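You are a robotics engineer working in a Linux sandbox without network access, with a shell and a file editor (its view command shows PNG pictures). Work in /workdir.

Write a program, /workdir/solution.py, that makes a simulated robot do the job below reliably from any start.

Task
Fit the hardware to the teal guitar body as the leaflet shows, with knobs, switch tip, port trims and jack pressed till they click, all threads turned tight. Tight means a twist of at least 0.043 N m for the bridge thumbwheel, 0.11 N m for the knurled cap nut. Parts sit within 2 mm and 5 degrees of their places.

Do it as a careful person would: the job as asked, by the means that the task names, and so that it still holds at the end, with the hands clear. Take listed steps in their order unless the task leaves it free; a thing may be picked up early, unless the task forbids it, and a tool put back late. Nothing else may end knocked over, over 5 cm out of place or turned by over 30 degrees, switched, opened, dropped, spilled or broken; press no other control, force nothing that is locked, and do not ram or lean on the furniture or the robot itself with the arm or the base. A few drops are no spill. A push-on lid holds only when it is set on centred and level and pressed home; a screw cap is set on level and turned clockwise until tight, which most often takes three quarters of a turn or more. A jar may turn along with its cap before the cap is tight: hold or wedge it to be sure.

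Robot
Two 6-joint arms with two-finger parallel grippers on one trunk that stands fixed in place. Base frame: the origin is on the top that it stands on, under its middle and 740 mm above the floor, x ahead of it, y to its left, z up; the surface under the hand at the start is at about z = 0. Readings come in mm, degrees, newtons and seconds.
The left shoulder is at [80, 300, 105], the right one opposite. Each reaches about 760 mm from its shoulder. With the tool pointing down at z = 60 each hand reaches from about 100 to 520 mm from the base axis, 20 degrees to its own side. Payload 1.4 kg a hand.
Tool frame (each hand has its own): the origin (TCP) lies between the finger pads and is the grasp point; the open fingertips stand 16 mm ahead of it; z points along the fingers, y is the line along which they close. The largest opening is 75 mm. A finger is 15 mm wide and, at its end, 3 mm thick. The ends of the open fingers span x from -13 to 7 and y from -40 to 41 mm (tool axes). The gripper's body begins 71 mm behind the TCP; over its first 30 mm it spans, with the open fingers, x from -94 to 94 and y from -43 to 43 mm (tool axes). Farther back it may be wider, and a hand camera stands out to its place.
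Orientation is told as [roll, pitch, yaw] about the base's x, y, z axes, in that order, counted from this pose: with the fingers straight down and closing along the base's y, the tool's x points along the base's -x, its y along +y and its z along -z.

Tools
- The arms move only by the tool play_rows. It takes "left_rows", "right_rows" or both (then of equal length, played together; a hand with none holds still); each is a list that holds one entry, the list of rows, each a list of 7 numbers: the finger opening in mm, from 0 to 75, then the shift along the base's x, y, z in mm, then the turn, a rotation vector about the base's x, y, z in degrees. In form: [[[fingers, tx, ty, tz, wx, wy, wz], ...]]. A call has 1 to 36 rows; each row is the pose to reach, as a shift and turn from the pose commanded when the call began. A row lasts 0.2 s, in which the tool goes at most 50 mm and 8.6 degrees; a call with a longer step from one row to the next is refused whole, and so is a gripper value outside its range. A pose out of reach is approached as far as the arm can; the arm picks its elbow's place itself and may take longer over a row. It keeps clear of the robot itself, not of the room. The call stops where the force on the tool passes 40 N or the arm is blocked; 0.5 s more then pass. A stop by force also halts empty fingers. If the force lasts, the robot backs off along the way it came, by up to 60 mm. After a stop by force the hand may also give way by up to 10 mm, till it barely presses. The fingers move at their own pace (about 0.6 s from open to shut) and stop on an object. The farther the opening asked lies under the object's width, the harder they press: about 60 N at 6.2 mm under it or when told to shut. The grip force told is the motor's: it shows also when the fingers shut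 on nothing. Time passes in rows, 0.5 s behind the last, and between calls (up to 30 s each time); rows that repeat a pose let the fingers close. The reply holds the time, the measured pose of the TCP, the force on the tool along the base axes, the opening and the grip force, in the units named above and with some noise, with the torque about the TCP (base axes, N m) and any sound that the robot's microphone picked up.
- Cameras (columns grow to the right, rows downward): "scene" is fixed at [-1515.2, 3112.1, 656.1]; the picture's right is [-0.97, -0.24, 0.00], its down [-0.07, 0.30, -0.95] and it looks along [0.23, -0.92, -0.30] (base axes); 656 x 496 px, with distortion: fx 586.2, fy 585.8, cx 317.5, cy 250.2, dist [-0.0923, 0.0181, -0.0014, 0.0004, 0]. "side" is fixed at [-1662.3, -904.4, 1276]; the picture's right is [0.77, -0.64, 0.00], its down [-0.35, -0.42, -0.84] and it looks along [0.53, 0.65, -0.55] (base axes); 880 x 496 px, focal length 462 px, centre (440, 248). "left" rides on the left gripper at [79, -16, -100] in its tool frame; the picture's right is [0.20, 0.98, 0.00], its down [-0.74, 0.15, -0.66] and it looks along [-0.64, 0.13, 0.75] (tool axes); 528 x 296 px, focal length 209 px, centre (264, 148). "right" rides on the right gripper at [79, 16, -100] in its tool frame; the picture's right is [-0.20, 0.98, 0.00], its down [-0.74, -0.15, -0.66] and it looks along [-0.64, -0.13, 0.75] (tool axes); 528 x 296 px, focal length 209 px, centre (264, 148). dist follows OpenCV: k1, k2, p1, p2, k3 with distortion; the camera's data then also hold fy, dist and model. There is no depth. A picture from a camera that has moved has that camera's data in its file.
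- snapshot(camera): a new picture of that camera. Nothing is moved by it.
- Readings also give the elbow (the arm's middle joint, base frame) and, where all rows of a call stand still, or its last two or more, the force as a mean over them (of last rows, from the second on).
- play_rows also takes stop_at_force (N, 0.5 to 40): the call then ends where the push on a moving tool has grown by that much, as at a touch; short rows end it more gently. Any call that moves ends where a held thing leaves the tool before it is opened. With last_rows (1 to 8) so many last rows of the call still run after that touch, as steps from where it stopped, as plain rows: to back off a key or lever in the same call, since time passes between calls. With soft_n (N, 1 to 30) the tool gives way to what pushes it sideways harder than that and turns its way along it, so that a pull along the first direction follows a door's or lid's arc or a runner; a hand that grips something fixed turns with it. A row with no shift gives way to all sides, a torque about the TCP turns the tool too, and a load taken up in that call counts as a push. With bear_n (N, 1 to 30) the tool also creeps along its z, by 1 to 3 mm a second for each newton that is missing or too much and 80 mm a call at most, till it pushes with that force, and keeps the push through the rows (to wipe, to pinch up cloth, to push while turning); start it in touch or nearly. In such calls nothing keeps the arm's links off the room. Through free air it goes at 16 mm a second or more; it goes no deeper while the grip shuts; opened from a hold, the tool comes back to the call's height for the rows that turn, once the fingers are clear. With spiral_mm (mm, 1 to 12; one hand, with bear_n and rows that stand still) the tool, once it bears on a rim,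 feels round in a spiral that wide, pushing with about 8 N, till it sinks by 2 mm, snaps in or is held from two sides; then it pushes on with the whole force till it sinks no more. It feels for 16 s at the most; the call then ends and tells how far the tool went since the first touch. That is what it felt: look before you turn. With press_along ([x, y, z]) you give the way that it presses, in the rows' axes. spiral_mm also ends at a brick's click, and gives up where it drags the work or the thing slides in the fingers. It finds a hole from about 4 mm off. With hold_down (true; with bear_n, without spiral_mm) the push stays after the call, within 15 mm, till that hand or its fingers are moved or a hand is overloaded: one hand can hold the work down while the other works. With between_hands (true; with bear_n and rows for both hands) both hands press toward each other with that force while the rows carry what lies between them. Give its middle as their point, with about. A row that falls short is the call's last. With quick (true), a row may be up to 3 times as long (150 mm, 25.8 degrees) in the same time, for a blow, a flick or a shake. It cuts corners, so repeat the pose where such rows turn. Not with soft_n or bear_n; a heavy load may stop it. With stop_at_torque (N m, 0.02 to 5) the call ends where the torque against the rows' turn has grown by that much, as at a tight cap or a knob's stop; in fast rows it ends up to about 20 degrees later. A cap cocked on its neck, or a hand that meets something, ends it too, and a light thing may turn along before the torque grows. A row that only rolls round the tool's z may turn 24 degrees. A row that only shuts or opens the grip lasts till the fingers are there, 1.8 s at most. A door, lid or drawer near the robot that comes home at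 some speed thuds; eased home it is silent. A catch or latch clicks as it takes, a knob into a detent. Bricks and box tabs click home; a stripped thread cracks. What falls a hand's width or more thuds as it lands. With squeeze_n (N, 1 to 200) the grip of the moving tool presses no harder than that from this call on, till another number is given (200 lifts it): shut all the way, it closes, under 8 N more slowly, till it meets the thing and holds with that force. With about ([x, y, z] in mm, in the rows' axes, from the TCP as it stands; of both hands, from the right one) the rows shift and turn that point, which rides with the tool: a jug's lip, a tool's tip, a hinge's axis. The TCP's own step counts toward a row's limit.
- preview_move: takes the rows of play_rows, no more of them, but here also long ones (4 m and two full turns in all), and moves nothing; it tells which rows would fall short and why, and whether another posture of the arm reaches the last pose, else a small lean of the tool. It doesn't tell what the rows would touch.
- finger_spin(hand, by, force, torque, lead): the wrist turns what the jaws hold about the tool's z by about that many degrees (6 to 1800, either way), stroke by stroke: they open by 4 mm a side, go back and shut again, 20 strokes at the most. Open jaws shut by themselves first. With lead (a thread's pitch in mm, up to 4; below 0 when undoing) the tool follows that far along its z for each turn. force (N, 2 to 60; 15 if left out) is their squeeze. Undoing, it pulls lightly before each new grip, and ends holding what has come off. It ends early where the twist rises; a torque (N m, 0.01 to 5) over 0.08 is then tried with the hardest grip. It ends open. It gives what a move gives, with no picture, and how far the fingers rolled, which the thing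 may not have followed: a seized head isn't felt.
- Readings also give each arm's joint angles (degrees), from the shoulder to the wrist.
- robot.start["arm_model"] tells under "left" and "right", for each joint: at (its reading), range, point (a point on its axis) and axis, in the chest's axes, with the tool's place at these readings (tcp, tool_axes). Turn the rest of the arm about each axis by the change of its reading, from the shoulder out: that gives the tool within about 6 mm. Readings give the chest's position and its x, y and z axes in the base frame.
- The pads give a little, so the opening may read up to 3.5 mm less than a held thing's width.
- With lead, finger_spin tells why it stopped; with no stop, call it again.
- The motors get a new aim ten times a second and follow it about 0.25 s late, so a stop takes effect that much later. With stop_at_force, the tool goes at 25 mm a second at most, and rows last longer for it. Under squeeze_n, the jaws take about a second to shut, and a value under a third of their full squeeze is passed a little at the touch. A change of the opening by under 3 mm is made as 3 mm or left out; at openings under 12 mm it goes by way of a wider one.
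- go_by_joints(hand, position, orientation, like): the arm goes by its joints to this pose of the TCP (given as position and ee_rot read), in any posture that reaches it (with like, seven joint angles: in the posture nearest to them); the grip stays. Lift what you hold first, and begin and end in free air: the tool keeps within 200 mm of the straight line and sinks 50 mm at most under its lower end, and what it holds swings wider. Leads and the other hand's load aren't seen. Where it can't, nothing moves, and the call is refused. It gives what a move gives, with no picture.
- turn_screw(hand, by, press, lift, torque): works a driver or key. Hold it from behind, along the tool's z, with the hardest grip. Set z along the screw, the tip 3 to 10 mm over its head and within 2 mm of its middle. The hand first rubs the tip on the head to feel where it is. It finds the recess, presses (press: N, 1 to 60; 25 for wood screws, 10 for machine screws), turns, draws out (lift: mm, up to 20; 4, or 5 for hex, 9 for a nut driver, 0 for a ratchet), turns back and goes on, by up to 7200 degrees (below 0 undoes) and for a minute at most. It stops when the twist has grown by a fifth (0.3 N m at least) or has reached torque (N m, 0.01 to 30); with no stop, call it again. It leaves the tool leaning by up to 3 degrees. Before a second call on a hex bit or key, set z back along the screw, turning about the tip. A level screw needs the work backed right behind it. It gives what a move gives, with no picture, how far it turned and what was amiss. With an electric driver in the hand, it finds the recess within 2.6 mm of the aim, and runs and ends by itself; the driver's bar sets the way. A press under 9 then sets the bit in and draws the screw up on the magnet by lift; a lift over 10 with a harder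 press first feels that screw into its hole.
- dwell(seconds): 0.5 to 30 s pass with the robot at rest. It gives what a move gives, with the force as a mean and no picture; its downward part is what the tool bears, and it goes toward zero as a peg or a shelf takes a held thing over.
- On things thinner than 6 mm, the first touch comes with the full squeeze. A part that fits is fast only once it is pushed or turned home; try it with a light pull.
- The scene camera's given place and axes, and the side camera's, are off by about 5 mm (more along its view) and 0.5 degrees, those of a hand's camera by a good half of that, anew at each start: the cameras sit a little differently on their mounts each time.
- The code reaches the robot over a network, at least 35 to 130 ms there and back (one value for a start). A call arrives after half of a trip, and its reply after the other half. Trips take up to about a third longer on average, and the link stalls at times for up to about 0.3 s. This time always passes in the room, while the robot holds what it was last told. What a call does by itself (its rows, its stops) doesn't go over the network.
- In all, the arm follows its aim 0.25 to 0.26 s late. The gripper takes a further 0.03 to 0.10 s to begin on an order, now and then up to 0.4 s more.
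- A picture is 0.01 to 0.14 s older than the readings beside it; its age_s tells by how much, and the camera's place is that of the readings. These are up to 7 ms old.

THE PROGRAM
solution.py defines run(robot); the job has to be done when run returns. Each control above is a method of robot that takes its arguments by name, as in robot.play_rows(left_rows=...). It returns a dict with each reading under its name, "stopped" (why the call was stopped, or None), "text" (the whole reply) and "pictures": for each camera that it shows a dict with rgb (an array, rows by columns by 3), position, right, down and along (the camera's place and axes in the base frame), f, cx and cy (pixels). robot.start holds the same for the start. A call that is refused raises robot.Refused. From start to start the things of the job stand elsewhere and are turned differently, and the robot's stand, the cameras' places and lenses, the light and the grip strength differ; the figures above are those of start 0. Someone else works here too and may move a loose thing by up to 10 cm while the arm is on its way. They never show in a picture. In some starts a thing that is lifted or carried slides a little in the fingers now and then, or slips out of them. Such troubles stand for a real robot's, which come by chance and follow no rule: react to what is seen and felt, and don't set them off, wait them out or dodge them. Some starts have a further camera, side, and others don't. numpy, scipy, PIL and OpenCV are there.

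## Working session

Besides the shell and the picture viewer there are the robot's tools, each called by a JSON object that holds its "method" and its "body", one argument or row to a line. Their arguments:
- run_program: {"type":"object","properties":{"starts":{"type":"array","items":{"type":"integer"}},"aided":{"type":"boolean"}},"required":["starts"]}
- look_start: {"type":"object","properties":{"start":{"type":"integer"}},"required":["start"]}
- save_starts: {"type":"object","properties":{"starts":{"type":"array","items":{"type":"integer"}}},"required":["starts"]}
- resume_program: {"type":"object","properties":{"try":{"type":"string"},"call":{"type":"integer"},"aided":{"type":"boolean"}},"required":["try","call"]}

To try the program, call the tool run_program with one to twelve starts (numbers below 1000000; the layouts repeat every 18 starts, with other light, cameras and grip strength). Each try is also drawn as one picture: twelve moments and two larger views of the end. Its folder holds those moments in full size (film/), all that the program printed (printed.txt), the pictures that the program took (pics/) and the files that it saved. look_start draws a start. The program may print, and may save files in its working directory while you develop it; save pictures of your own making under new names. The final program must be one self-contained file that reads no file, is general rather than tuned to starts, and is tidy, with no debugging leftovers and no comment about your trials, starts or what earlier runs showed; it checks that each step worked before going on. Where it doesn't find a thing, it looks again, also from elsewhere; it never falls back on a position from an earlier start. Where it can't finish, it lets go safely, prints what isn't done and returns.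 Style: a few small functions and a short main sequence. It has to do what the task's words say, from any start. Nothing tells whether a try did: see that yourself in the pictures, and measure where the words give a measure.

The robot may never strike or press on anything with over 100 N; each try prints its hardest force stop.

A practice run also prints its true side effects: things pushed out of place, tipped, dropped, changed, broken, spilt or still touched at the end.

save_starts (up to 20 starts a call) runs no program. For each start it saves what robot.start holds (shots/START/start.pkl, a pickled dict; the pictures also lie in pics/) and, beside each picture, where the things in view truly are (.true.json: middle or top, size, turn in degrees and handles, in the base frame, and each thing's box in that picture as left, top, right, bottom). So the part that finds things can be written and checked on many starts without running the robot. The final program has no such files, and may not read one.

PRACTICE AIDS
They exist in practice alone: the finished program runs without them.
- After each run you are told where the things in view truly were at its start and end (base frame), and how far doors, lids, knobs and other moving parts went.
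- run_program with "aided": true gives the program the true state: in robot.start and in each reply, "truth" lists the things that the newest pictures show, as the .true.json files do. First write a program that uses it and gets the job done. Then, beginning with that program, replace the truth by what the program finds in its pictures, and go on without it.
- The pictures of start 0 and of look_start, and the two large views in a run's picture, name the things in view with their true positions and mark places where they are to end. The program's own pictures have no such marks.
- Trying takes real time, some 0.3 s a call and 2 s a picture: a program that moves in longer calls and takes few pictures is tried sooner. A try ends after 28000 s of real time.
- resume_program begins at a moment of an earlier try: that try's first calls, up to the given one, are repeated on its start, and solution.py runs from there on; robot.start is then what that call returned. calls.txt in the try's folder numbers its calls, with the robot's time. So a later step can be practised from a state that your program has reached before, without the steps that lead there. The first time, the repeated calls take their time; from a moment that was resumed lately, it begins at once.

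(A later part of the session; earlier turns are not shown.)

{"method": "run_program", "body": {
  "starts": [0],
  "aided": true
}}

```text
start 0: the program ran to its end; ended at 25 s after 52 calls; force stops 0; side effects: none; picture: runs/003_start0/film.png
truly, at the start (base frame, mm): open black pickup middle [153.0, -444.0, 12.0], turned 109.0 degrees; covered silver pickup middle [405.0, -410.0, 12.0], turned 73.0 degrees; pickup ring middle [280.0, -615.0, 4.0], turned 174.0 degrees; pickup ring middle [548.0, -402.0, 4.0], turned -38.0 degrees; silver tailpiece middle [409.0, 131.0, 6.0], turned -75.0 degrees; control panel middle [301.0, 213.0, 18.0], turned 19.0 degrees; black knob middle [402.0, 300.0, 9.0], turned -96.0 degrees; knurled cap nut middle [326.0, -493.0, 27.0], turned -88.0 degrees; knurled cap nut middle [366.0, -492.0, 27.0], turned -88.0 degrees; amber switch tip middle [406.0, -491.0, 29.0], turned -88.0 degrees; large port trim middle [432.0, 372.0, 8.0], turned 90.0 degrees; peg board middle [346.0, -493.0, 13.0], turned -88.0 degrees; teal guitar body middle [358.0, -99.0, 29.0], turned -90.0 degrees; hardware leaflet middle [644.0, -100.0, 133.0], turned -90.0 degrees; lid middle [615.0, -650.0, 88.0], turned -90.0 degrees; biscuit tin middle [615.0, -650.0, 43.0], turned -90.0 degrees
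truly, at the end (base frame, mm): open black pickup middle [153.0, -444.0, 12.0], turned 109.0 degrees; covered silver pickup middle [405.0, -410.0, 12.0], turned 73.0 degrees; pickup ring middle [280.0, -615.0, 4.0], turned 174.0 degrees; pickup ring middle [548.0, -402.0, 4.0], turned -38.0 degrees; silver tailpiece middle [409.0, 131.0, 6.0], turned -75.0 degrees; control panel middle [301.0, 213.0, 18.0], turned 19.0 degrees; black knob middle [402.0, 300.0, 9.0], turned -96.0 degrees; large port trim middle [432.0, 372.0, 8.0], turned 90.0 degrees; hardware leaflet middle [644.0, -100.0, 133.0], turned -90.0 degrees; teal guitar body middle [358.0, -99.0, 29.0], turned -90.0 degrees; peg board middle [346.0, -493.0, 13.0], turned -88.0 degrees
pictures'] taken
PREVIEW every row is in reach
[540.  30. 220.] [0, -35, 0] [] time: 22.1
left_position: [396.8, 298.0, 131.8]
left_ee_rot: [-0.1, 0.3, 0.2]
left_ft_force: [-1.1, 0.5, -0.3]
left_moment: [0.0, -0.01, -0.01]
left_finger_gap: 74.9
left_grasp_force: 0.0
left_joint angles: [0.3, 24.9, 0.0, 72.6, 82.7, 89.9, 0.4]
left_elbow: [190.9, 299.0, 343.9]
right_position: [537.2, -138.7, 123.5]
right_ee_rot: [0.4, -35.3, 0.0]
right_ft_force: [4.2, 1.9, 1.6]
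right_moment: [0.0, 0.06, 0.01]
right_finger_gap: 74.9
right_grasp_force: 0.0
right_joint angles: [21.0, 30.4, 0.0, 70.2, 45.8, 101.6, 17.4]
right_elbow: [202.9, -245.1, 333.1]
right joints allow a turn about the tool's z of: [100.0, -140.0]
chest position: [0.1, 0.0, 105.0]
chest axes: [[1.0, 0.0, 0.0], [0.0, 1.0, 0.0], [0.0, 0.0, 1.0]]
SNAP ['stopped', 'text', 'taken', 'truth', 'pictures'] taken
PREVIEW every row is in reach
[510.  30. 170.] [0, -35, 0] [] time: 23.2
left_position: [396.8, 298.0, 131.8]
left_ee_rot: [-0.1, 0.3, 0.1]
left_ft_force: [0.2, 0.1, 0.6]
left_moment: [-0.01, -0.01, 0.0]
left_finger_gap: 74.9
left_grasp_force: 0.0
left_joint angles: [0.3, 24.9, 0.0, 72.6, 82.7, 89.9, 0.4]
left_elbow: [190.9, 299.0, 343.9]
right_position: [507.4, -139.3, 74.6]
right_ee_rot: [0.5, -35.5, 0.0]
right_ft_force: [5.6, 2.2, -0.2]
right_moment: [-0.02, 0.06, 0.06]
right_finger_gap: 74.9
right_grasp_force: 0.2
right_joint angles: [22.4, 24.5, 0.0, 90.2, 31.8, 102.4, 18.6]
right_elbow: [180.0, -251.1, 345.0]
right joints allow a turn about the tool's z of: [100.0, -140.0]
chest position: [0.1, 0.0, 105.0]
chest axes: [[1.0, 0.0, 0.0], [0.0, 1.0, 0.0], [0.0, 0.0, 1.0]]
SNAP ['stopped', 'text', 'taken', 'truth', 'pictures'] taken
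PREVIEW every row is in reach
[510.  30. 250.] [0, -35, 0] [] time: 24.6
left_position: [396.8, 298.0, 131.8]
left_ee_rot: [-0.1, 0.3, 0.2]
left_ft_force: [-1.2, 0.4, 0.1]
left_moment: [0.0, 0.01, 0.02]
left_finger_gap: 74.9
left_grasp_force: 0.1
left_joint angles: [0.3, 24.9, 0.0, 72.6, 82.7, 89.9, 0.4]
left_elbow: [190.9, 299.0, 343.9]
right_position: [507.8, -136.4, 153.5]
right_ee_rot: [0.6, -35.6, -0.1]
right_ft_force: [-4.9, -2.7, -2.1]
right_moment: [0.01, -0.03, 0.05]
right_finger_gap: 74.9
right_grasp_force: 0.1
right_joint angles: [22.7, 24.2, 0.0, 72.7, 49.6, 102.5, 18.8]
right_elbow: [177.9, -250.1, 346.1]
right joints allow a turn about the tool's z of: [100.0, -140.0]
chest position: [0.1, 0.0, 105.0]
chest axes: [[1.0, 0.0, 0.0], [0.0, 1.0, 0.0], [0.0, 0.0, 1.0]]
```

```bash
cd /workdir; ls runs/003_start0 runs/003_start0/pics; grep -v '^left\|^chest\|elbow\|grasp\|gap\|moment' runs/003_start0/printed.txt | head -70; head -12 runs/003_start0/calls.txt | cut -c1-300
```

```text
runs/003_start0:
calls.txt
film
film.png
log.pkl
pics
printed.txt
solution.py

runs/003_start0/pics:
000_left.json
000_left.png
000_right.json
000_right.png
000_scene.json
000_scene.png
000_side.json
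000_side.png
005_right.json
005_right.png
008_right.json
008_right.png
012_right.json
012_right.png
015_right.json
015_right.png
018_right.json
018_right.png
024_right.json
024_right.png
027_right.json
027_right.png
030_right.json
030_right.png
036_right.json
036_right.png
039_right.json
039_right.png
042_right.json
042_right.png
048_right.json
048_right.png
051_right.json
051_right.png
054_right.json
054_right.png
PREVIEW right hand would fall short: row 1, 2, 3 (row 1: joint 4 at its end (1 is at the shoulder); short by 11.0 mm and 0.0 degrees; no clear posture reaches the last pose from here; it does with the tool turned by [21.0, -21.0, 0.0] degrees about the base axes)
[ 400. -298.  230.] [0, 0, 0] [] time: 0.9
right_position: [398.5, -297.4, 154.3]
right_ee_rot: [0.2, -0.4, -0.1]
right_ft_force: [4.2, 0.5, 1.7]
right_joint angles: [0.3, 25.6, 0.0, 66.3, 87.7, 89.8, 0.4]
right hand out of reach, approached as far as the arm can: row 1 (row 1: joint 4 at its end (1 is at the shoulder); short by 10.0 mm and 0.0 degrees)
right joints allow a turn about the tool's z of: [120.0, -120.0]
PREVIEW right hand would fall short: row 1, 2, 3, 4, 5 (row 1: joint 4 at its end (1 is at the shoulder); short by 10.0 mm and 0.0 degrees; no clear posture reaches the last pose from here; it does with the tool turned by [11.0, -11.0, 0.0] degrees about the base axes)
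[ 400. -100.  250.] [0, 0, 0] [] time: 1.7
right_position: [398.1, -268.8, 155.3]
right_ee_rot: [0.4, -0.8, 0.1]
right_ft_force: [3.1, -0.1, 1.3]
right_joint angles: [4.5, 25.5, 0.0, 66.2, 87.5, 89.7, 4.4]
right hand out of reach, approached as far as the arm can: row 1 (row 1: joint 4 at its end (1 is at the shoulder); short by 10.0 mm and 0.0 degrees)
right joints allow a turn about the tool's z of: [110.0, -130.0]
SNAP ['stopped', 'text', 'taken', 'truth', 'pictures'] taken
PREVIEW every row is in reach
[ 480. -100.  300.] [0, -35, 0] [] time: 3.8
right_position: [477.3, -269.2, 204.6]
right_ee_rot: [0.4, -35.3, -0.3]
right_ft_force: [-1.8, -0.2, -1.1]
right_joint angles: [4.8, 11.1, 0.0, 78.4, 55.2, 92.5, 4.1]
right joints allow a turn about the tool's z of: [110.0, -120.0]
SNAP ['stopped', 'text', 'taken', 'truth', 'pictures'] taken
PREVIEW every row is in reach
[ 540. -240.  300.] [0, -35, 0] [] time: 5.3
right_position: [536.0, -409.7, 206.6]
right_ee_rot: [0.3, -35.7, -0.3]
right_ft_force: [-5.9, 2.7, -4.1]
right_joint angles: [-14.9, 30.5, 0.0, 51.0, 63.8, 81.3, -11.9]
right joints allow a turn about the tool's z of: [130.0, -100.0]
SNAP ['stopped', 'text', 'taken', 'truth', 'pictures'] taken
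PREVIEW every row is in reach
[ 540. -240.  220.] [0, -35, 0] [] time: 6.6
right_position: [536.9, -408.6, 125.6]
right_ee_rot: [0.3, -35.5, -0.2]
right_ft_force: [4.9, -2.0, 1.6]
right_joint angles: [-14.7, 26.1, 0.0, 76.4, 43.0, 81.3, -11.9]
right joints allow a turn about the tool's z of: [130.0, -110.0]
SNAP ['stopped', 'text', 'taken', 'truth', 'pictures'] taken
PREVIEW every row is in reach
[ 510. -240.  170.] [0, -35, 0] [] time: 7.8
right_position: [507.4, -407.6, 75.8]
right_ee_rot: [0.4, -35.4, -0.3]
right_ft_force: [3.7, -1.7, 0.6]
right_joint angles: [-15.6, 20.8, 0.0, 95.3, 29.6, 80.8, -12.6]
right joints allow a turn about the tool's z of: [130.0, -100.0]
SNAP ['stopped', 'text', 'taken', 'truth', 'pictures'] taken
PREVIEW every row is in reach
[ 510. -240.  250.] [0, -35, 0] [] time: 9.1
right_position: [507.4, -407.4, 154.3]
right_ee_rot: [0.4, -35.4, -0.3]
right_ft_force: [-0.6, 1.0, -2.5]
right_joint angles: [-15.6, 19.7, 0.0, 78.9, 47.0, 80.8, -12.6]
right joints allow a turn about the tool's z of: [130.0, -100.0]
PREVIEW every row is in reach
[ 540. -150.  300.] [0, -35, 0] [] time: 10.4
right_position: [539.0, -318.1, 203.2]
right_ee_rot: [0.5, -35.7, -0.1]
right_ft_force: [-4.9, 0.1, -3.1]
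right_joint angles: [-2.7, 26.2, 0.0, 58.6, 59.5, 88.0, -2.1]
right joints allow a turn about the tool's z of: [120.0, -120.0]
SNAP ['stopped', 'text', 'taken', 'truth', 'pictures'] taken
PREVIEW every row is in reach
[ 540. -150.  220.] [0, -35, 0] [] time: 11.7
right_position: [537.3, -318.3, 123.9]
right_ee_rot: [0.6, -35.5, -0.1]
right_ft_force: [5.8, -0.1, 0.4]
right_joint angles: [-2.7, 22.8, 0.0, 81.7, 40.1, 87.9, -2.1]
1 0.1 s preview_move
2 0.9 s play_rows
3 0.9 s preview_move
4 1.7 s play_rows
5 1.8 s snapshot
6 1.9 s preview_move
7 3.8 s play_rows
8 3.8 s snapshot
9 3.9 s preview_move
10 5.3 s play_rows
11 5.4 s snapshot
12 5.4 s preview_move
```

View /workdir/runs/003_start0/film.png

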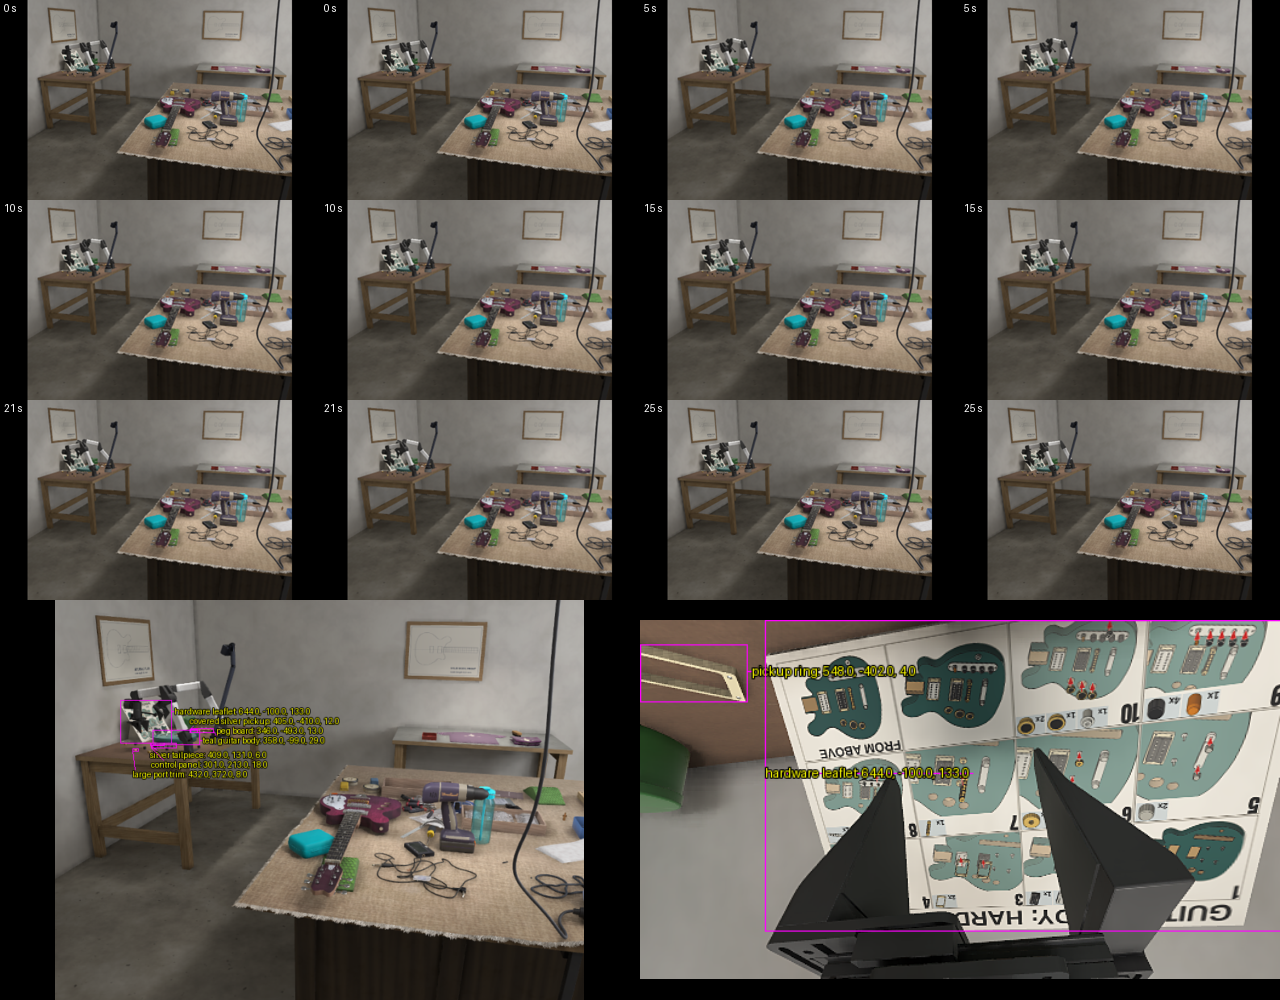

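```bash
mkdir -p /workdir/dev && cd /workdir && cat > dev/kin0.py <<'E'
import numpy as np, pickle, time
from scipy.spatial.transform import Rotation as Rot
R0=np.diag([-1.,1,-1])
SIDE={'left':1,'right':-1}
def rx(a): return Rot.from_euler('x',a,degrees=True).as_matrix()
def ry(a): return Rot.from_euler('y',a,degrees=True).as_matrix()
def rz(a): return Rot.from_euler('z',a,degrees=True).as_matrix()
def rot_of(e): return Rot.from_euler('xyz',e,degrees=True).as_matrix()@R0
def ori(heading,tilt,roll=0): return rz(heading)@ry(-tilt)@rz(roll)@R0
LO=np.array([-148,-88,2,-88,-88,-118.]);HI=np.array([148,118,175,88,88,118.])
def ik(h,p,R):
    w=np.asarray(p)+R@[-44,0,-166.3]-[60,300*SIDE[h],105]
    a1=np.degrees(np.arctan2(w[1],w[0]))
    pitch,a5,a6=Rot.from_matrix(rz(-a1)@R@R0).as_euler('YXZ',degrees=True)
    j=rz(-a1)@w+ry(pitch)@[0,0,74]-[20,0,0]
    d=np.hypot(j[0],j[2]);L1,L2=264,np.hypot(245,60)
    c=(d*d-L1*L1-L2*L2)/(2*L1*L2)
    if abs(c)>1: return None
    e=np.arccos(c)
    a2=np.degrees(np.arctan2(j[0],j[2])-np.arctan2(L2*np.sin(e),L1+L2*np.cos(e)))
    a3=np.degrees(e+np.arctan2(60,245))
    return np.array([a1,a2,a3,pitch+180-a2-a3,a5,a6])
def margin(h,p,R):
    q=ik(h,p,R)
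    return -99 if q is None else min((q-LO).min(),(HI-q).min())
class Dev:
    def __init__(s,robot):
        s.robot=robot; st=robot.start; s.last=st; s.log=[('start',{},st)]
        s.cmd={h:[np.array(st[h+'_position']),rot_of(st[h+'_ee_rot'])] for h in SIDE}
        s.gap={h:75 for h in SIDE}
    def call(s,name,**k):
        r=getattr(s.robot,name)(**k); s.log.append((name,k,r))
        if 'time' in r: s.last=r
        return r
    def meas(s,h): return np.array(s.last[h+'_position']),rot_of(s.last[h+'_ee_rot'])
    def go(s,h,p,R=None,gap=None,step=40,hold=0,**kw):
        if gap is not None: s.gap[h]=gap
        p0,Ra=s.cmd[h]; R=Ra if R is None else R
        p=np.array(p,float); d=p-p0; w=Rot.from_matrix(R@Ra.T).as_rotvec(degrees=True)
        n=int(max(np.linalg.norm(d)/step,np.linalg.norm(w)/7))+1
        mg=min(margin(h,p0+d*k/n,Rot.from_rotvec(w*k/n,degrees=True).as_matrix()@Ra) for k in range(1,n+1))
        if mg<1.5: print('NOT REACHABLE',h,p,mg); return None
        rows=[[float(x) for x in (s.gap[h],*(d*min(k,n)/n),*(w*min(k,n)/n))] for k in range(1,n+1+hold)]
        r=s.call('play_rows',**{h+'_rows':[rows]},**kw)
        s.cmd[h]=[p,R]
        m=s.meas(h)
        extra=[l for l in r['text'].split('\n') if not l.startswith(('time','left_','right_','chest','left joints','right joints'))]
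        print(len(s.log)-1,h,p.round(1),'err',(m[0]-p).round(1),Rot.from_matrix(m[1]@R.T).as_rotvec(degrees=True).round(1),'F',r[h+'_ft_force'],'gap',r[h+'_finger_gap'],r['stopped'] or '',extra or '')
        if r['stopped']: s.cmd[h]=list(m)
        return r
    def snap(s,c):
        r=s.call('snapshot',camera=c); print(len(s.log)-1,'snap',c); return r['pictures'][c]
    def save(s): pickle.dump(s.log,open('log.pkl','wb'))
E
cat > dev/e1.py <<'E'
def run(robot):
    D=Dev(robot)
    h='right'
    D.go(h,[430,-298,170],ori(0,20))
    D.go(h,[430,-200,250],ori(0,45))
    D.go(h,[480,-100,330],ori(0,45)); D.snap(h)
    for (x,z) in ((600,350),(560,270),(520,185)):
        D.go(h,[x-60,-240,z+10],ori(0,45))
        for y in(-255,-150,-50,50):
            D.go(h,[x,y,z],ori(0,45)); D.snap(h)
        D.go(h,[x-60,-50,z],ori(0,45))
    D.save()
E
cat dev/kin0.py dev/e1.py > solution.py
python3 - <<'E'
import sys; sys.path.insert(0,'/workdir/dev')
from kin0 import *
print(ik('right',[537.2,-138.7,123.5],rot_of([0.4,-35.3,0.0])),[21.0, 30.4, 0.0, 70.2, 45.8, 101.6, 17.4])
for (x,z) in ((600,350),(560,270),(520,185)):
    for y in(-255,-150,-50,50): print(x,y,z,margin('right',[x,y,z],ori(0,45)))
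E
```

```text
[ 21.00743387  30.47877869  70.15203311  45.78322011 -11.57399825
 -17.37647811] [21.0, 30.4, 0.0, 70.2, 45.8, 101.6, 17.4]
600 -255 350 -99
600 -150 350 -99
600 -50 350 -99
600 50 350 -99
560 -255 270 23.45501772675523
560 -150 270 -99
560 -50 270 -99
560 50 270 -99
520 -255 185 51.42216804631282
520 -150 185 47.33332245429753
520 -50 185 37.71439726792896
520 50 185 -99
```

View /workdir/runs/003_start0/pics/048_right.png

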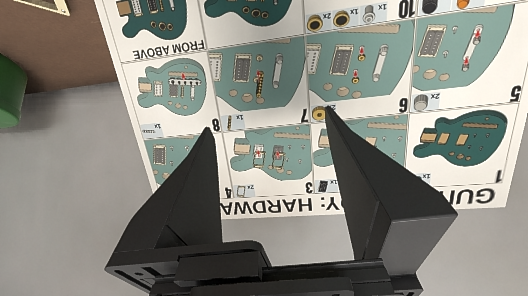

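```bash
cd /workdir && cat > dev/e1.py <<'E'
def run(robot):
    D=Dev(robot)
    h='right'
    def on(s,off,y): 
        a=np.radians(27); return [542+s*np.sin(a)-off*np.cos(a),y,s*np.cos(a)+off*np.sin(a)]
    D.go(h,[430,-298,170],ori(0,20))
    D.go(h,[430,-280,250],ori(0,45))
    D.go(h,[500,-264,300],ori(0,55)); D.snap(h)
    ys=[-420,-320,-220,-125]
    for s,t in ((265,62),(185,55),(100,35)):
        for y in ys:
            D.go(h,on(s,50,y),ori(0,t)); D.snap(h)
        ys=ys[::-1]
    D.go(h,[480,-264,160],ori(0,30))
    for x,y,z,t in ((480,-299,200,25),(420,-299,140,5),(330,-299,140,5),(330,-220,110,5),(330,-350,110,5),(400,-350,110,5),(400,-230,110,5),(490,-250,110,15),(280,-280,110,5),(400,-560,100,5),(400,-560,55,5),(400,-660,70,10)):
        D.go(h,[x,y,z],ori(0,t)); D.snap(h)
    h='left'
    for x,y,z,t in ((420,220,100,5),(460,215,45,10),(400,230,45,5),(400,120,90,10),(400,-20,100,25),(400,-20,70,25)):
        D.go(h,[x,y,z],ori(-10 if y>100 else -40,t)); D.snap(h)
    D.save()
E
cat dev/kin0.py dev/e1.py > solution.py
```

```text
(no output)
```

{"method": "run_program", "body": {
  "starts": [13],
  "aided": true
}}

```text
start 13: the program ran to its end; ended at 43 s after 64 calls; force stops 0; side effects: none; picture: runs/004_start13/film.png
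truly, at the start (base frame, mm): open black pickup middle [475.0, -547.0, 12.0], turned 179.0 degrees; covered silver pickup middle [399.0, -631.0, 12.0], turned -110.0 degrees; pickup ring middle [61.0, -502.0, 4.0], turned -58.0 degrees; pickup ring middle [652.0, -567.0, 4.0], turned 62.0 degrees; silver tailpiece middle [352.0, 230.0, 6.0], turned -140.0 degrees; control panel middle [361.0, -46.0, 18.0], turned 2.0 degrees; black knob middle [494.0, -55.0, 9.0], turned 79.0 degrees; jack socket middle [381.0, -542.0, 10.0], turned -51.0 degrees; large port trim middle [539.0, 124.0, 8.0], turned 50.0 degrees; small port trim middle [442.0, 221.0, 8.0], turned 89.0 degrees; teal guitar body middle [358.0, -299.0, 29.0], turned -90.0 degrees; hardware leaflet middle [638.0, -264.0, 133.0], turned -90.0 degrees
truly, at the end (base frame, mm): open black pickup middle [475.0, -547.0, 12.0], turned 179.0 degrees; covered silver pickup middle [399.0, -631.0, 12.0], turned -110.0 degrees; pickup ring middle [61.0, -502.0, 4.0], turned -58.0 degrees; pickup ring middle [652.0, -567.0, 4.0], turned 62.0 degrees; silver tailpiece middle [352.0, 230.0, 6.0], turned -140.0 degrees; control panel middle [361.0, -46.0, 18.0], turned 2.0 degrees; black knob middle [494.0, -55.0, 9.0], turned 79.0 degrees; knurled cap nut middle [391.0, -739.0, 27.0], turned -65.0 degrees; amber switch tip middle [428.0, -722.0, 29.0], turned -65.0 degrees; jack socket middle [381.0, -542.0, 10.0], turned -51.0 degrees; large port trim middle [539.0, 124.0, 8.0], turned 50.0 degrees; peg board middle [373.0, -747.0, 13.0], turned -65.0 degrees; teal guitar body middle [358.0, -299.0, 29.0], turned -90.0 degrees; hardware leaflet middle [638.0, -264.0, 133.0], turned -90.0 degrees; biscuit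 tin middle [615.0, -850.0, 43.0], turned -90.0 degrees; lid middle [615.0, -850.0, 88.0], turned -90.0 degrees
4, 1.4, -2.9] gap 75.0  
20 snap right
21 right [ 542.8 -420.   111.8] err [-1.6  3.4  4. ] [-0.  -0.  -0.1] F [5.2, -2.0, 0.7] gap 75.0  
22 snap right
23 right [ 542.8 -320.   111.8] err [-0.3  0.3  3.4] [-0.1  0.3  0.1] F [4.0, -1.1, 1.3] gap 75.0  
24 snap right
25 right [ 542.8 -220.   111.8] err [ 0.4 -1.5  1.5] [-0.1 -0.   0.1] F [-4.5, -0.4, -0.7] gap 75.0  
26 snap right
27 right [ 542.8 -125.   111.8] err [1.  1.1 0.2] [-0.1 -0.   0.1] F [-5.2, -2.5, -1.7] gap 75.0  
28 snap right
29 right [ 480. -264.  160.] err [0.3 0.9 0.7] [-0.  -0.3 -0.2] F [3.7, 0.5, 2.2] gap 75.0  
30 right [ 480. -299.  200.] err [-2.3 -1.2  0. ] [-0.3  0.1 -0.3] F [-5.4, -0.5, -3.8] gap 75.0  
31 snap right
32 right [ 420. -299.  140.] err [-0.6 -2.4 -2.1] [-0.  -0.1 -0.1] F [0.7, -0.3, 1.1] gap 75.0  
33 snap right
34 right [ 330. -299.  140.] err [-0.4 -3.1 -3.8] [ 0.   0.2 -0.1] F [3.9, 0.0, 1.3] gap 75.0  
35 snap right
36 right [ 330. -220.  110.] err [ 0.6 -2.6 -1.7] [0.2 0.1 0.1] F [-1.8, -0.3, 0.3] gap 75.0  
37 snap right
38 right [ 330. -350.  110.] err [ 0.9 -1.4 -0.3] [-0.2  0.  -0.1] F [-4.0, 1.9, -1.6] gap 75.0  
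39 snap right
40 right [ 400. -350.  110.] err [ 0.4 -1.5 -0.6] [-0.1  0.1  0.1] F [-4.8, 1.0, -2.0] gap 75.0  
41 snap right
42 right [ 400. -230.  110.] err [0.2 1.9 2.2] [0.2 0.  0.1] F [-4.5, -1.2, -1.5] gap 75.0  
43 snap right
44 right [ 490. -250.  110.] err [-1.1 -1.2 -1.5] [ 0.1  0.1 -0.1] F [-5.6, -1.1, -1.2] gap 75.0  
45 snap right
46 right [ 280. -280.  110.] err [ 0.5  0.1 -2.5] [-0.1 -0.1  0.1] F [2.7, 0.5, 1.6] gap 75.0  
47 snap right
48 right [ 400. -560.  100.] err [-1.7 -1.7  1.4] [-0.2 -0.   0.2] F [-4.6, 3.5, -1.6] gap 75.0  
49 snap right
50 right [ 400. -560.   55.] err [-1.2 -1.1 -2.9] [-0.1  0.2  0.3] F [4.3, -2.9, 0.8] gap 75.0  
51 snap right
NOT REACHABLE right [ 400. -660.   70.] -99
52 snap right
53 left [420. 220. 100.] err [-1.  -1.9  1.9] [-0.   0.3 -0. ] F [-5.3, 1.6, -2.4] gap 75.0  
54 snap left
55 left [460. 215.  45.] err [-1.  -1.8  1.4] [ 0.1 -0.1 -0.1] F [3.3, -0.7, 0.3] gap 75.0  
56 snap left
57 left [400. 230.  45.] err [-2.   2.2  0. ] [-0.1  0.2  0.2] F [4.6, -0.9, 0.7] gap 75.0  
58 snap left
59 left [400. 120.  90.] err [ 0.  -0.5 -2.2] [-0.5 -0.   0. ] F [-3.8, 2.5, -0.6] gap 75.0  
60 snap left
61 left [400. -20. 100.] err [2.7 3.3 0.6] [ 0.3 -0.2  0.3] F [-4.2, 3.6, -1.5] gap 75.0  
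62 snap left
63 left [400. -20.  70.] err [2.7 1.5 0.5] [ 0.2 -0.2  0. ] F [1.5, -1.5, 0.9] gap 75.0  
64 snap left
```

```bash
ls /workdir/runs
```

```text
002_start1
003_start0
004_start13
```

```bash
cd /workdir && cat > dev/util.py <<'E'
import numpy as np, cv2, pickle, glob, os
def load(run):
    return pickle.load(open(glob.glob(f'/workdir/runs/{run}*')[0]+'/log.pkl','rb'))
def pics(L):
    return [(i,c,p) for i,(n,k,r) in enumerate(L) if n=='snapshot' for c,p in r['pictures'].items()]
def mont(ims,cols,path,scale=1,labels=None):
    ims=[cv2.resize(np.ascontiguousarray(im),None,fx=scale,fy=scale,interpolation=cv2.INTER_CUBIC) if scale!=1 else im.copy() for im in ims]
    H=max(i.shape[0] for i in ims);W=max(i.shape[1] for i in ims)
    out=np.zeros((H*((len(ims)+cols-1)//cols),W*cols,3),np.uint8)
    for k,im in enumerate(ims):
        im=np.ascontiguousarray(im)
        if im.ndim==2: im=np.dstack([im]*3)
        if labels is not None: cv2.putText(im,str(labels[k]),(3,14),0,0.5,(255,255,0),1,cv2.LINE_AA)
        out[k//cols*H:k//cols*H+im.shape[0],k%cols*W:k%cols*W+im.shape[1]]=im
    cv2.imwrite(path,out[:,:,::-1])
E
python3 - <<'E'
import sys; sys.path.insert(0,'/workdir/dev')
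from util import *
P=pics(load('004'))
print([i for i,_,_ in P])
mont([p['rgb'][::-1,::-1][100:,60:470] for i,c,p in P[1:9]],2,'/workdir/tmp/a.png',2,[i for i,_,_ in P[1:9]])
mont([p['rgb'][::-1,::-1][100:,60:470] for i,c,p in P[9:13]],2,'/workdir/tmp/b.png',2,[i for i,_,_ in P[9:13]])
E
```

```text
[4, 6, 8, 10, 12, 14, 16, 18, 20, 22, 24, 26, 28, 31, 33, 35, 37, 39, 41, 43, 45, 47, 49, 51, 52, 54, 56, 58, 60, 62, 64]
```

View /workdir/tmp/a.png

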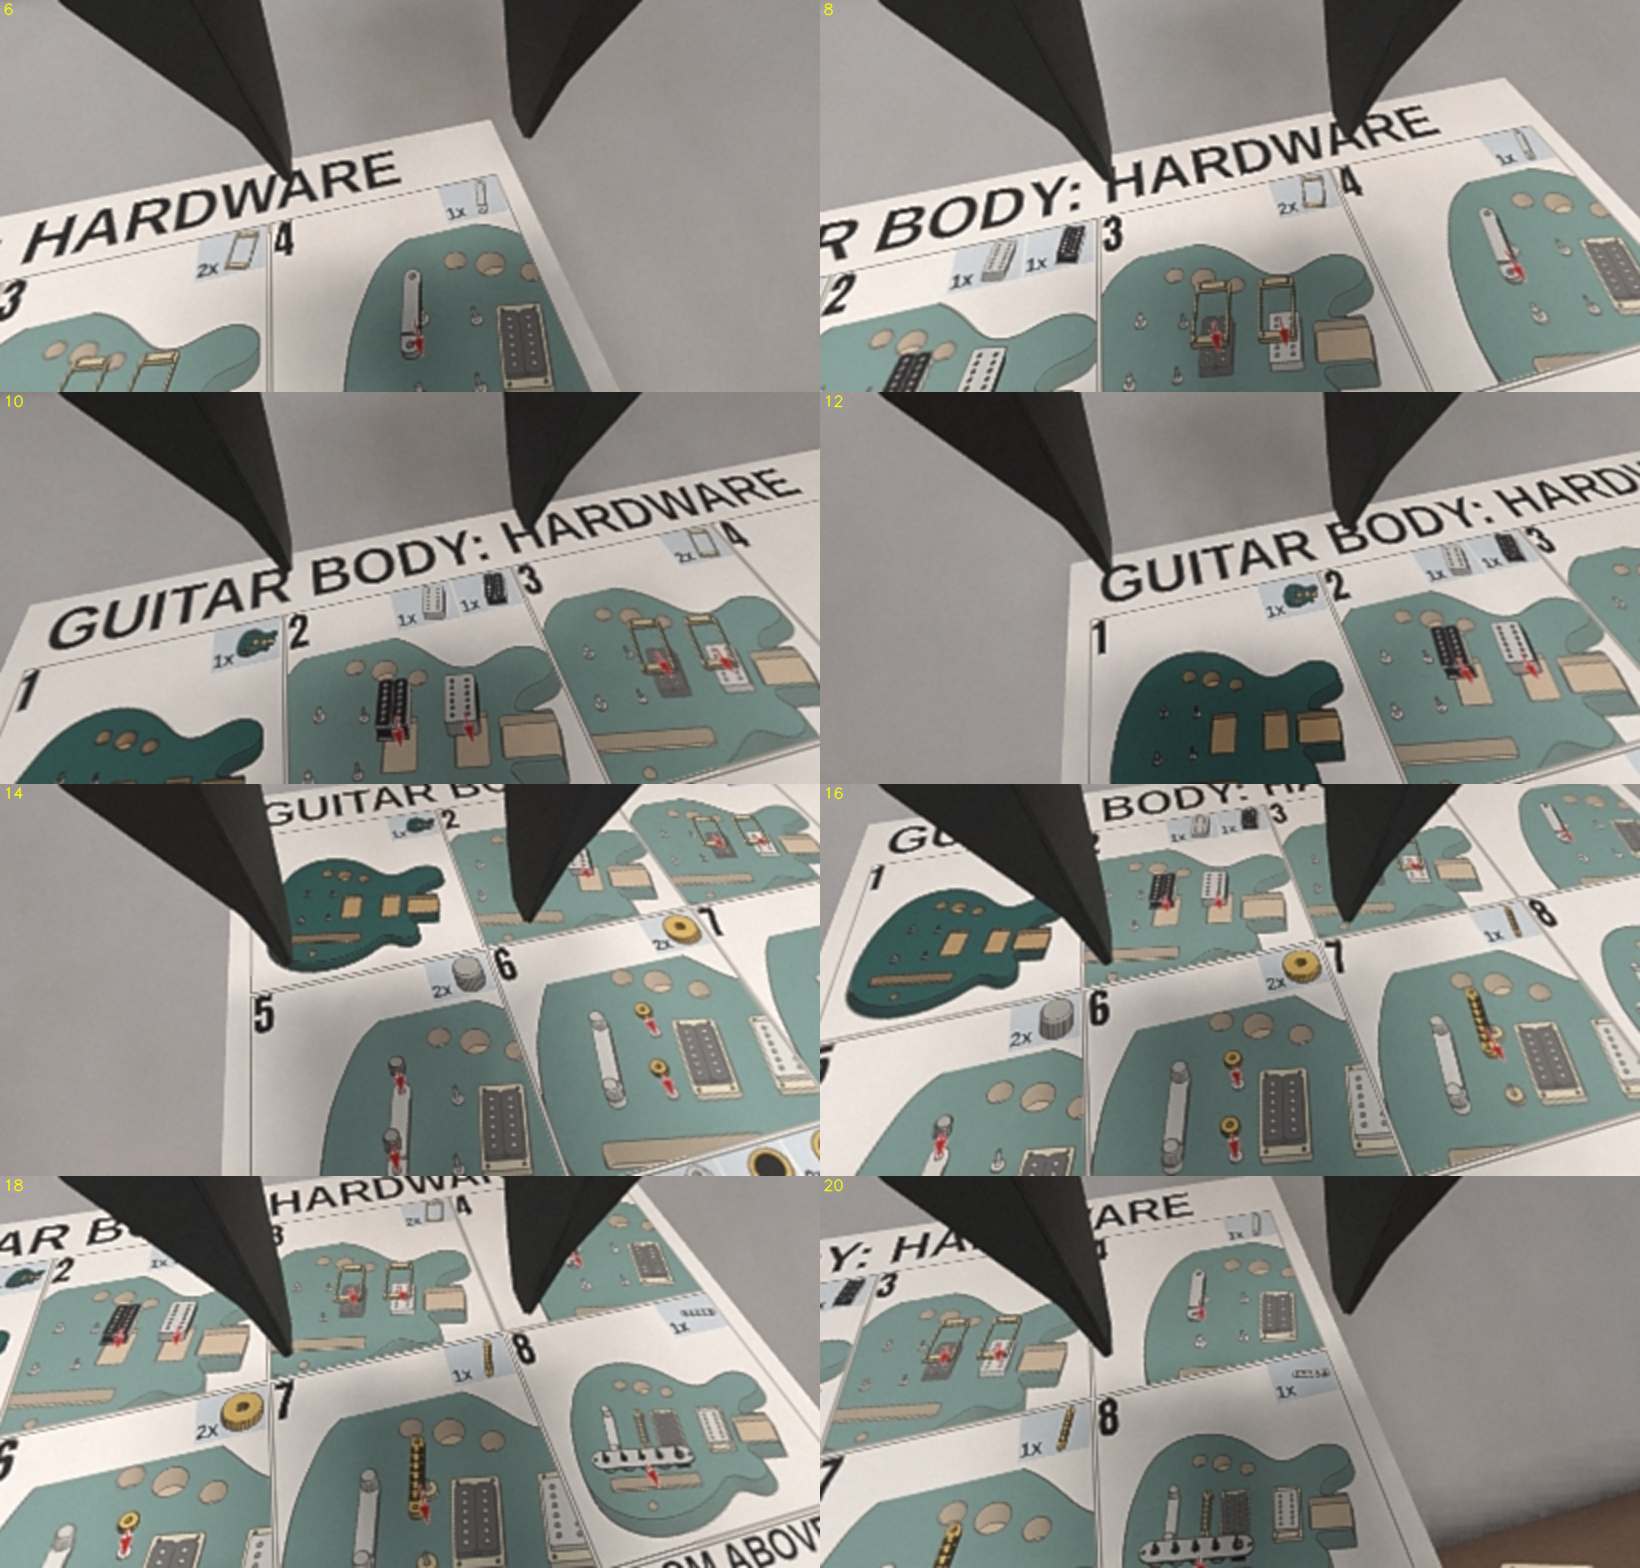

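View /workdir/tmp/b.png

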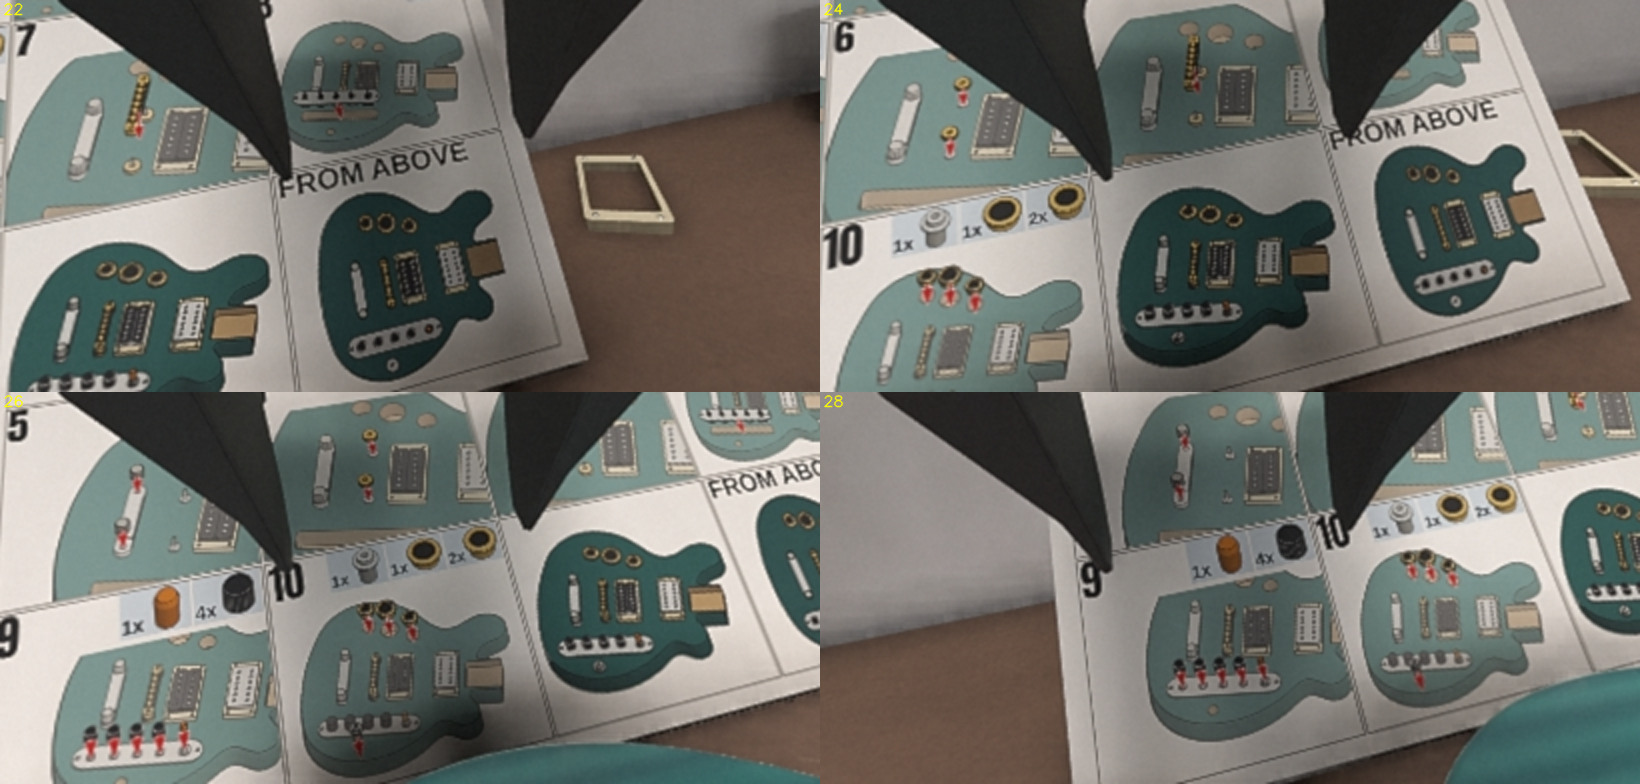

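```bash
cd /workdir && python3 - <<'E'
import sys; sys.path.insert(0,'/workdir/dev')
from util import *
P=pics(load('004'))
Q=P[13:22]
mont([p['rgb'][:220] for i,c,p in Q],3,'/workdir/tmp/a.png',1.2,[i for i,_,_ in Q])
Q=[x for x in P if x[0] in(49,51,56,58,62,64)]
mont([p['rgb'][:180,40:460] for i,c,p in Q],2,'/workdir/tmp/b.png',2.2,[i for i,_,_ in Q])
E
```

```text
(no output)
```

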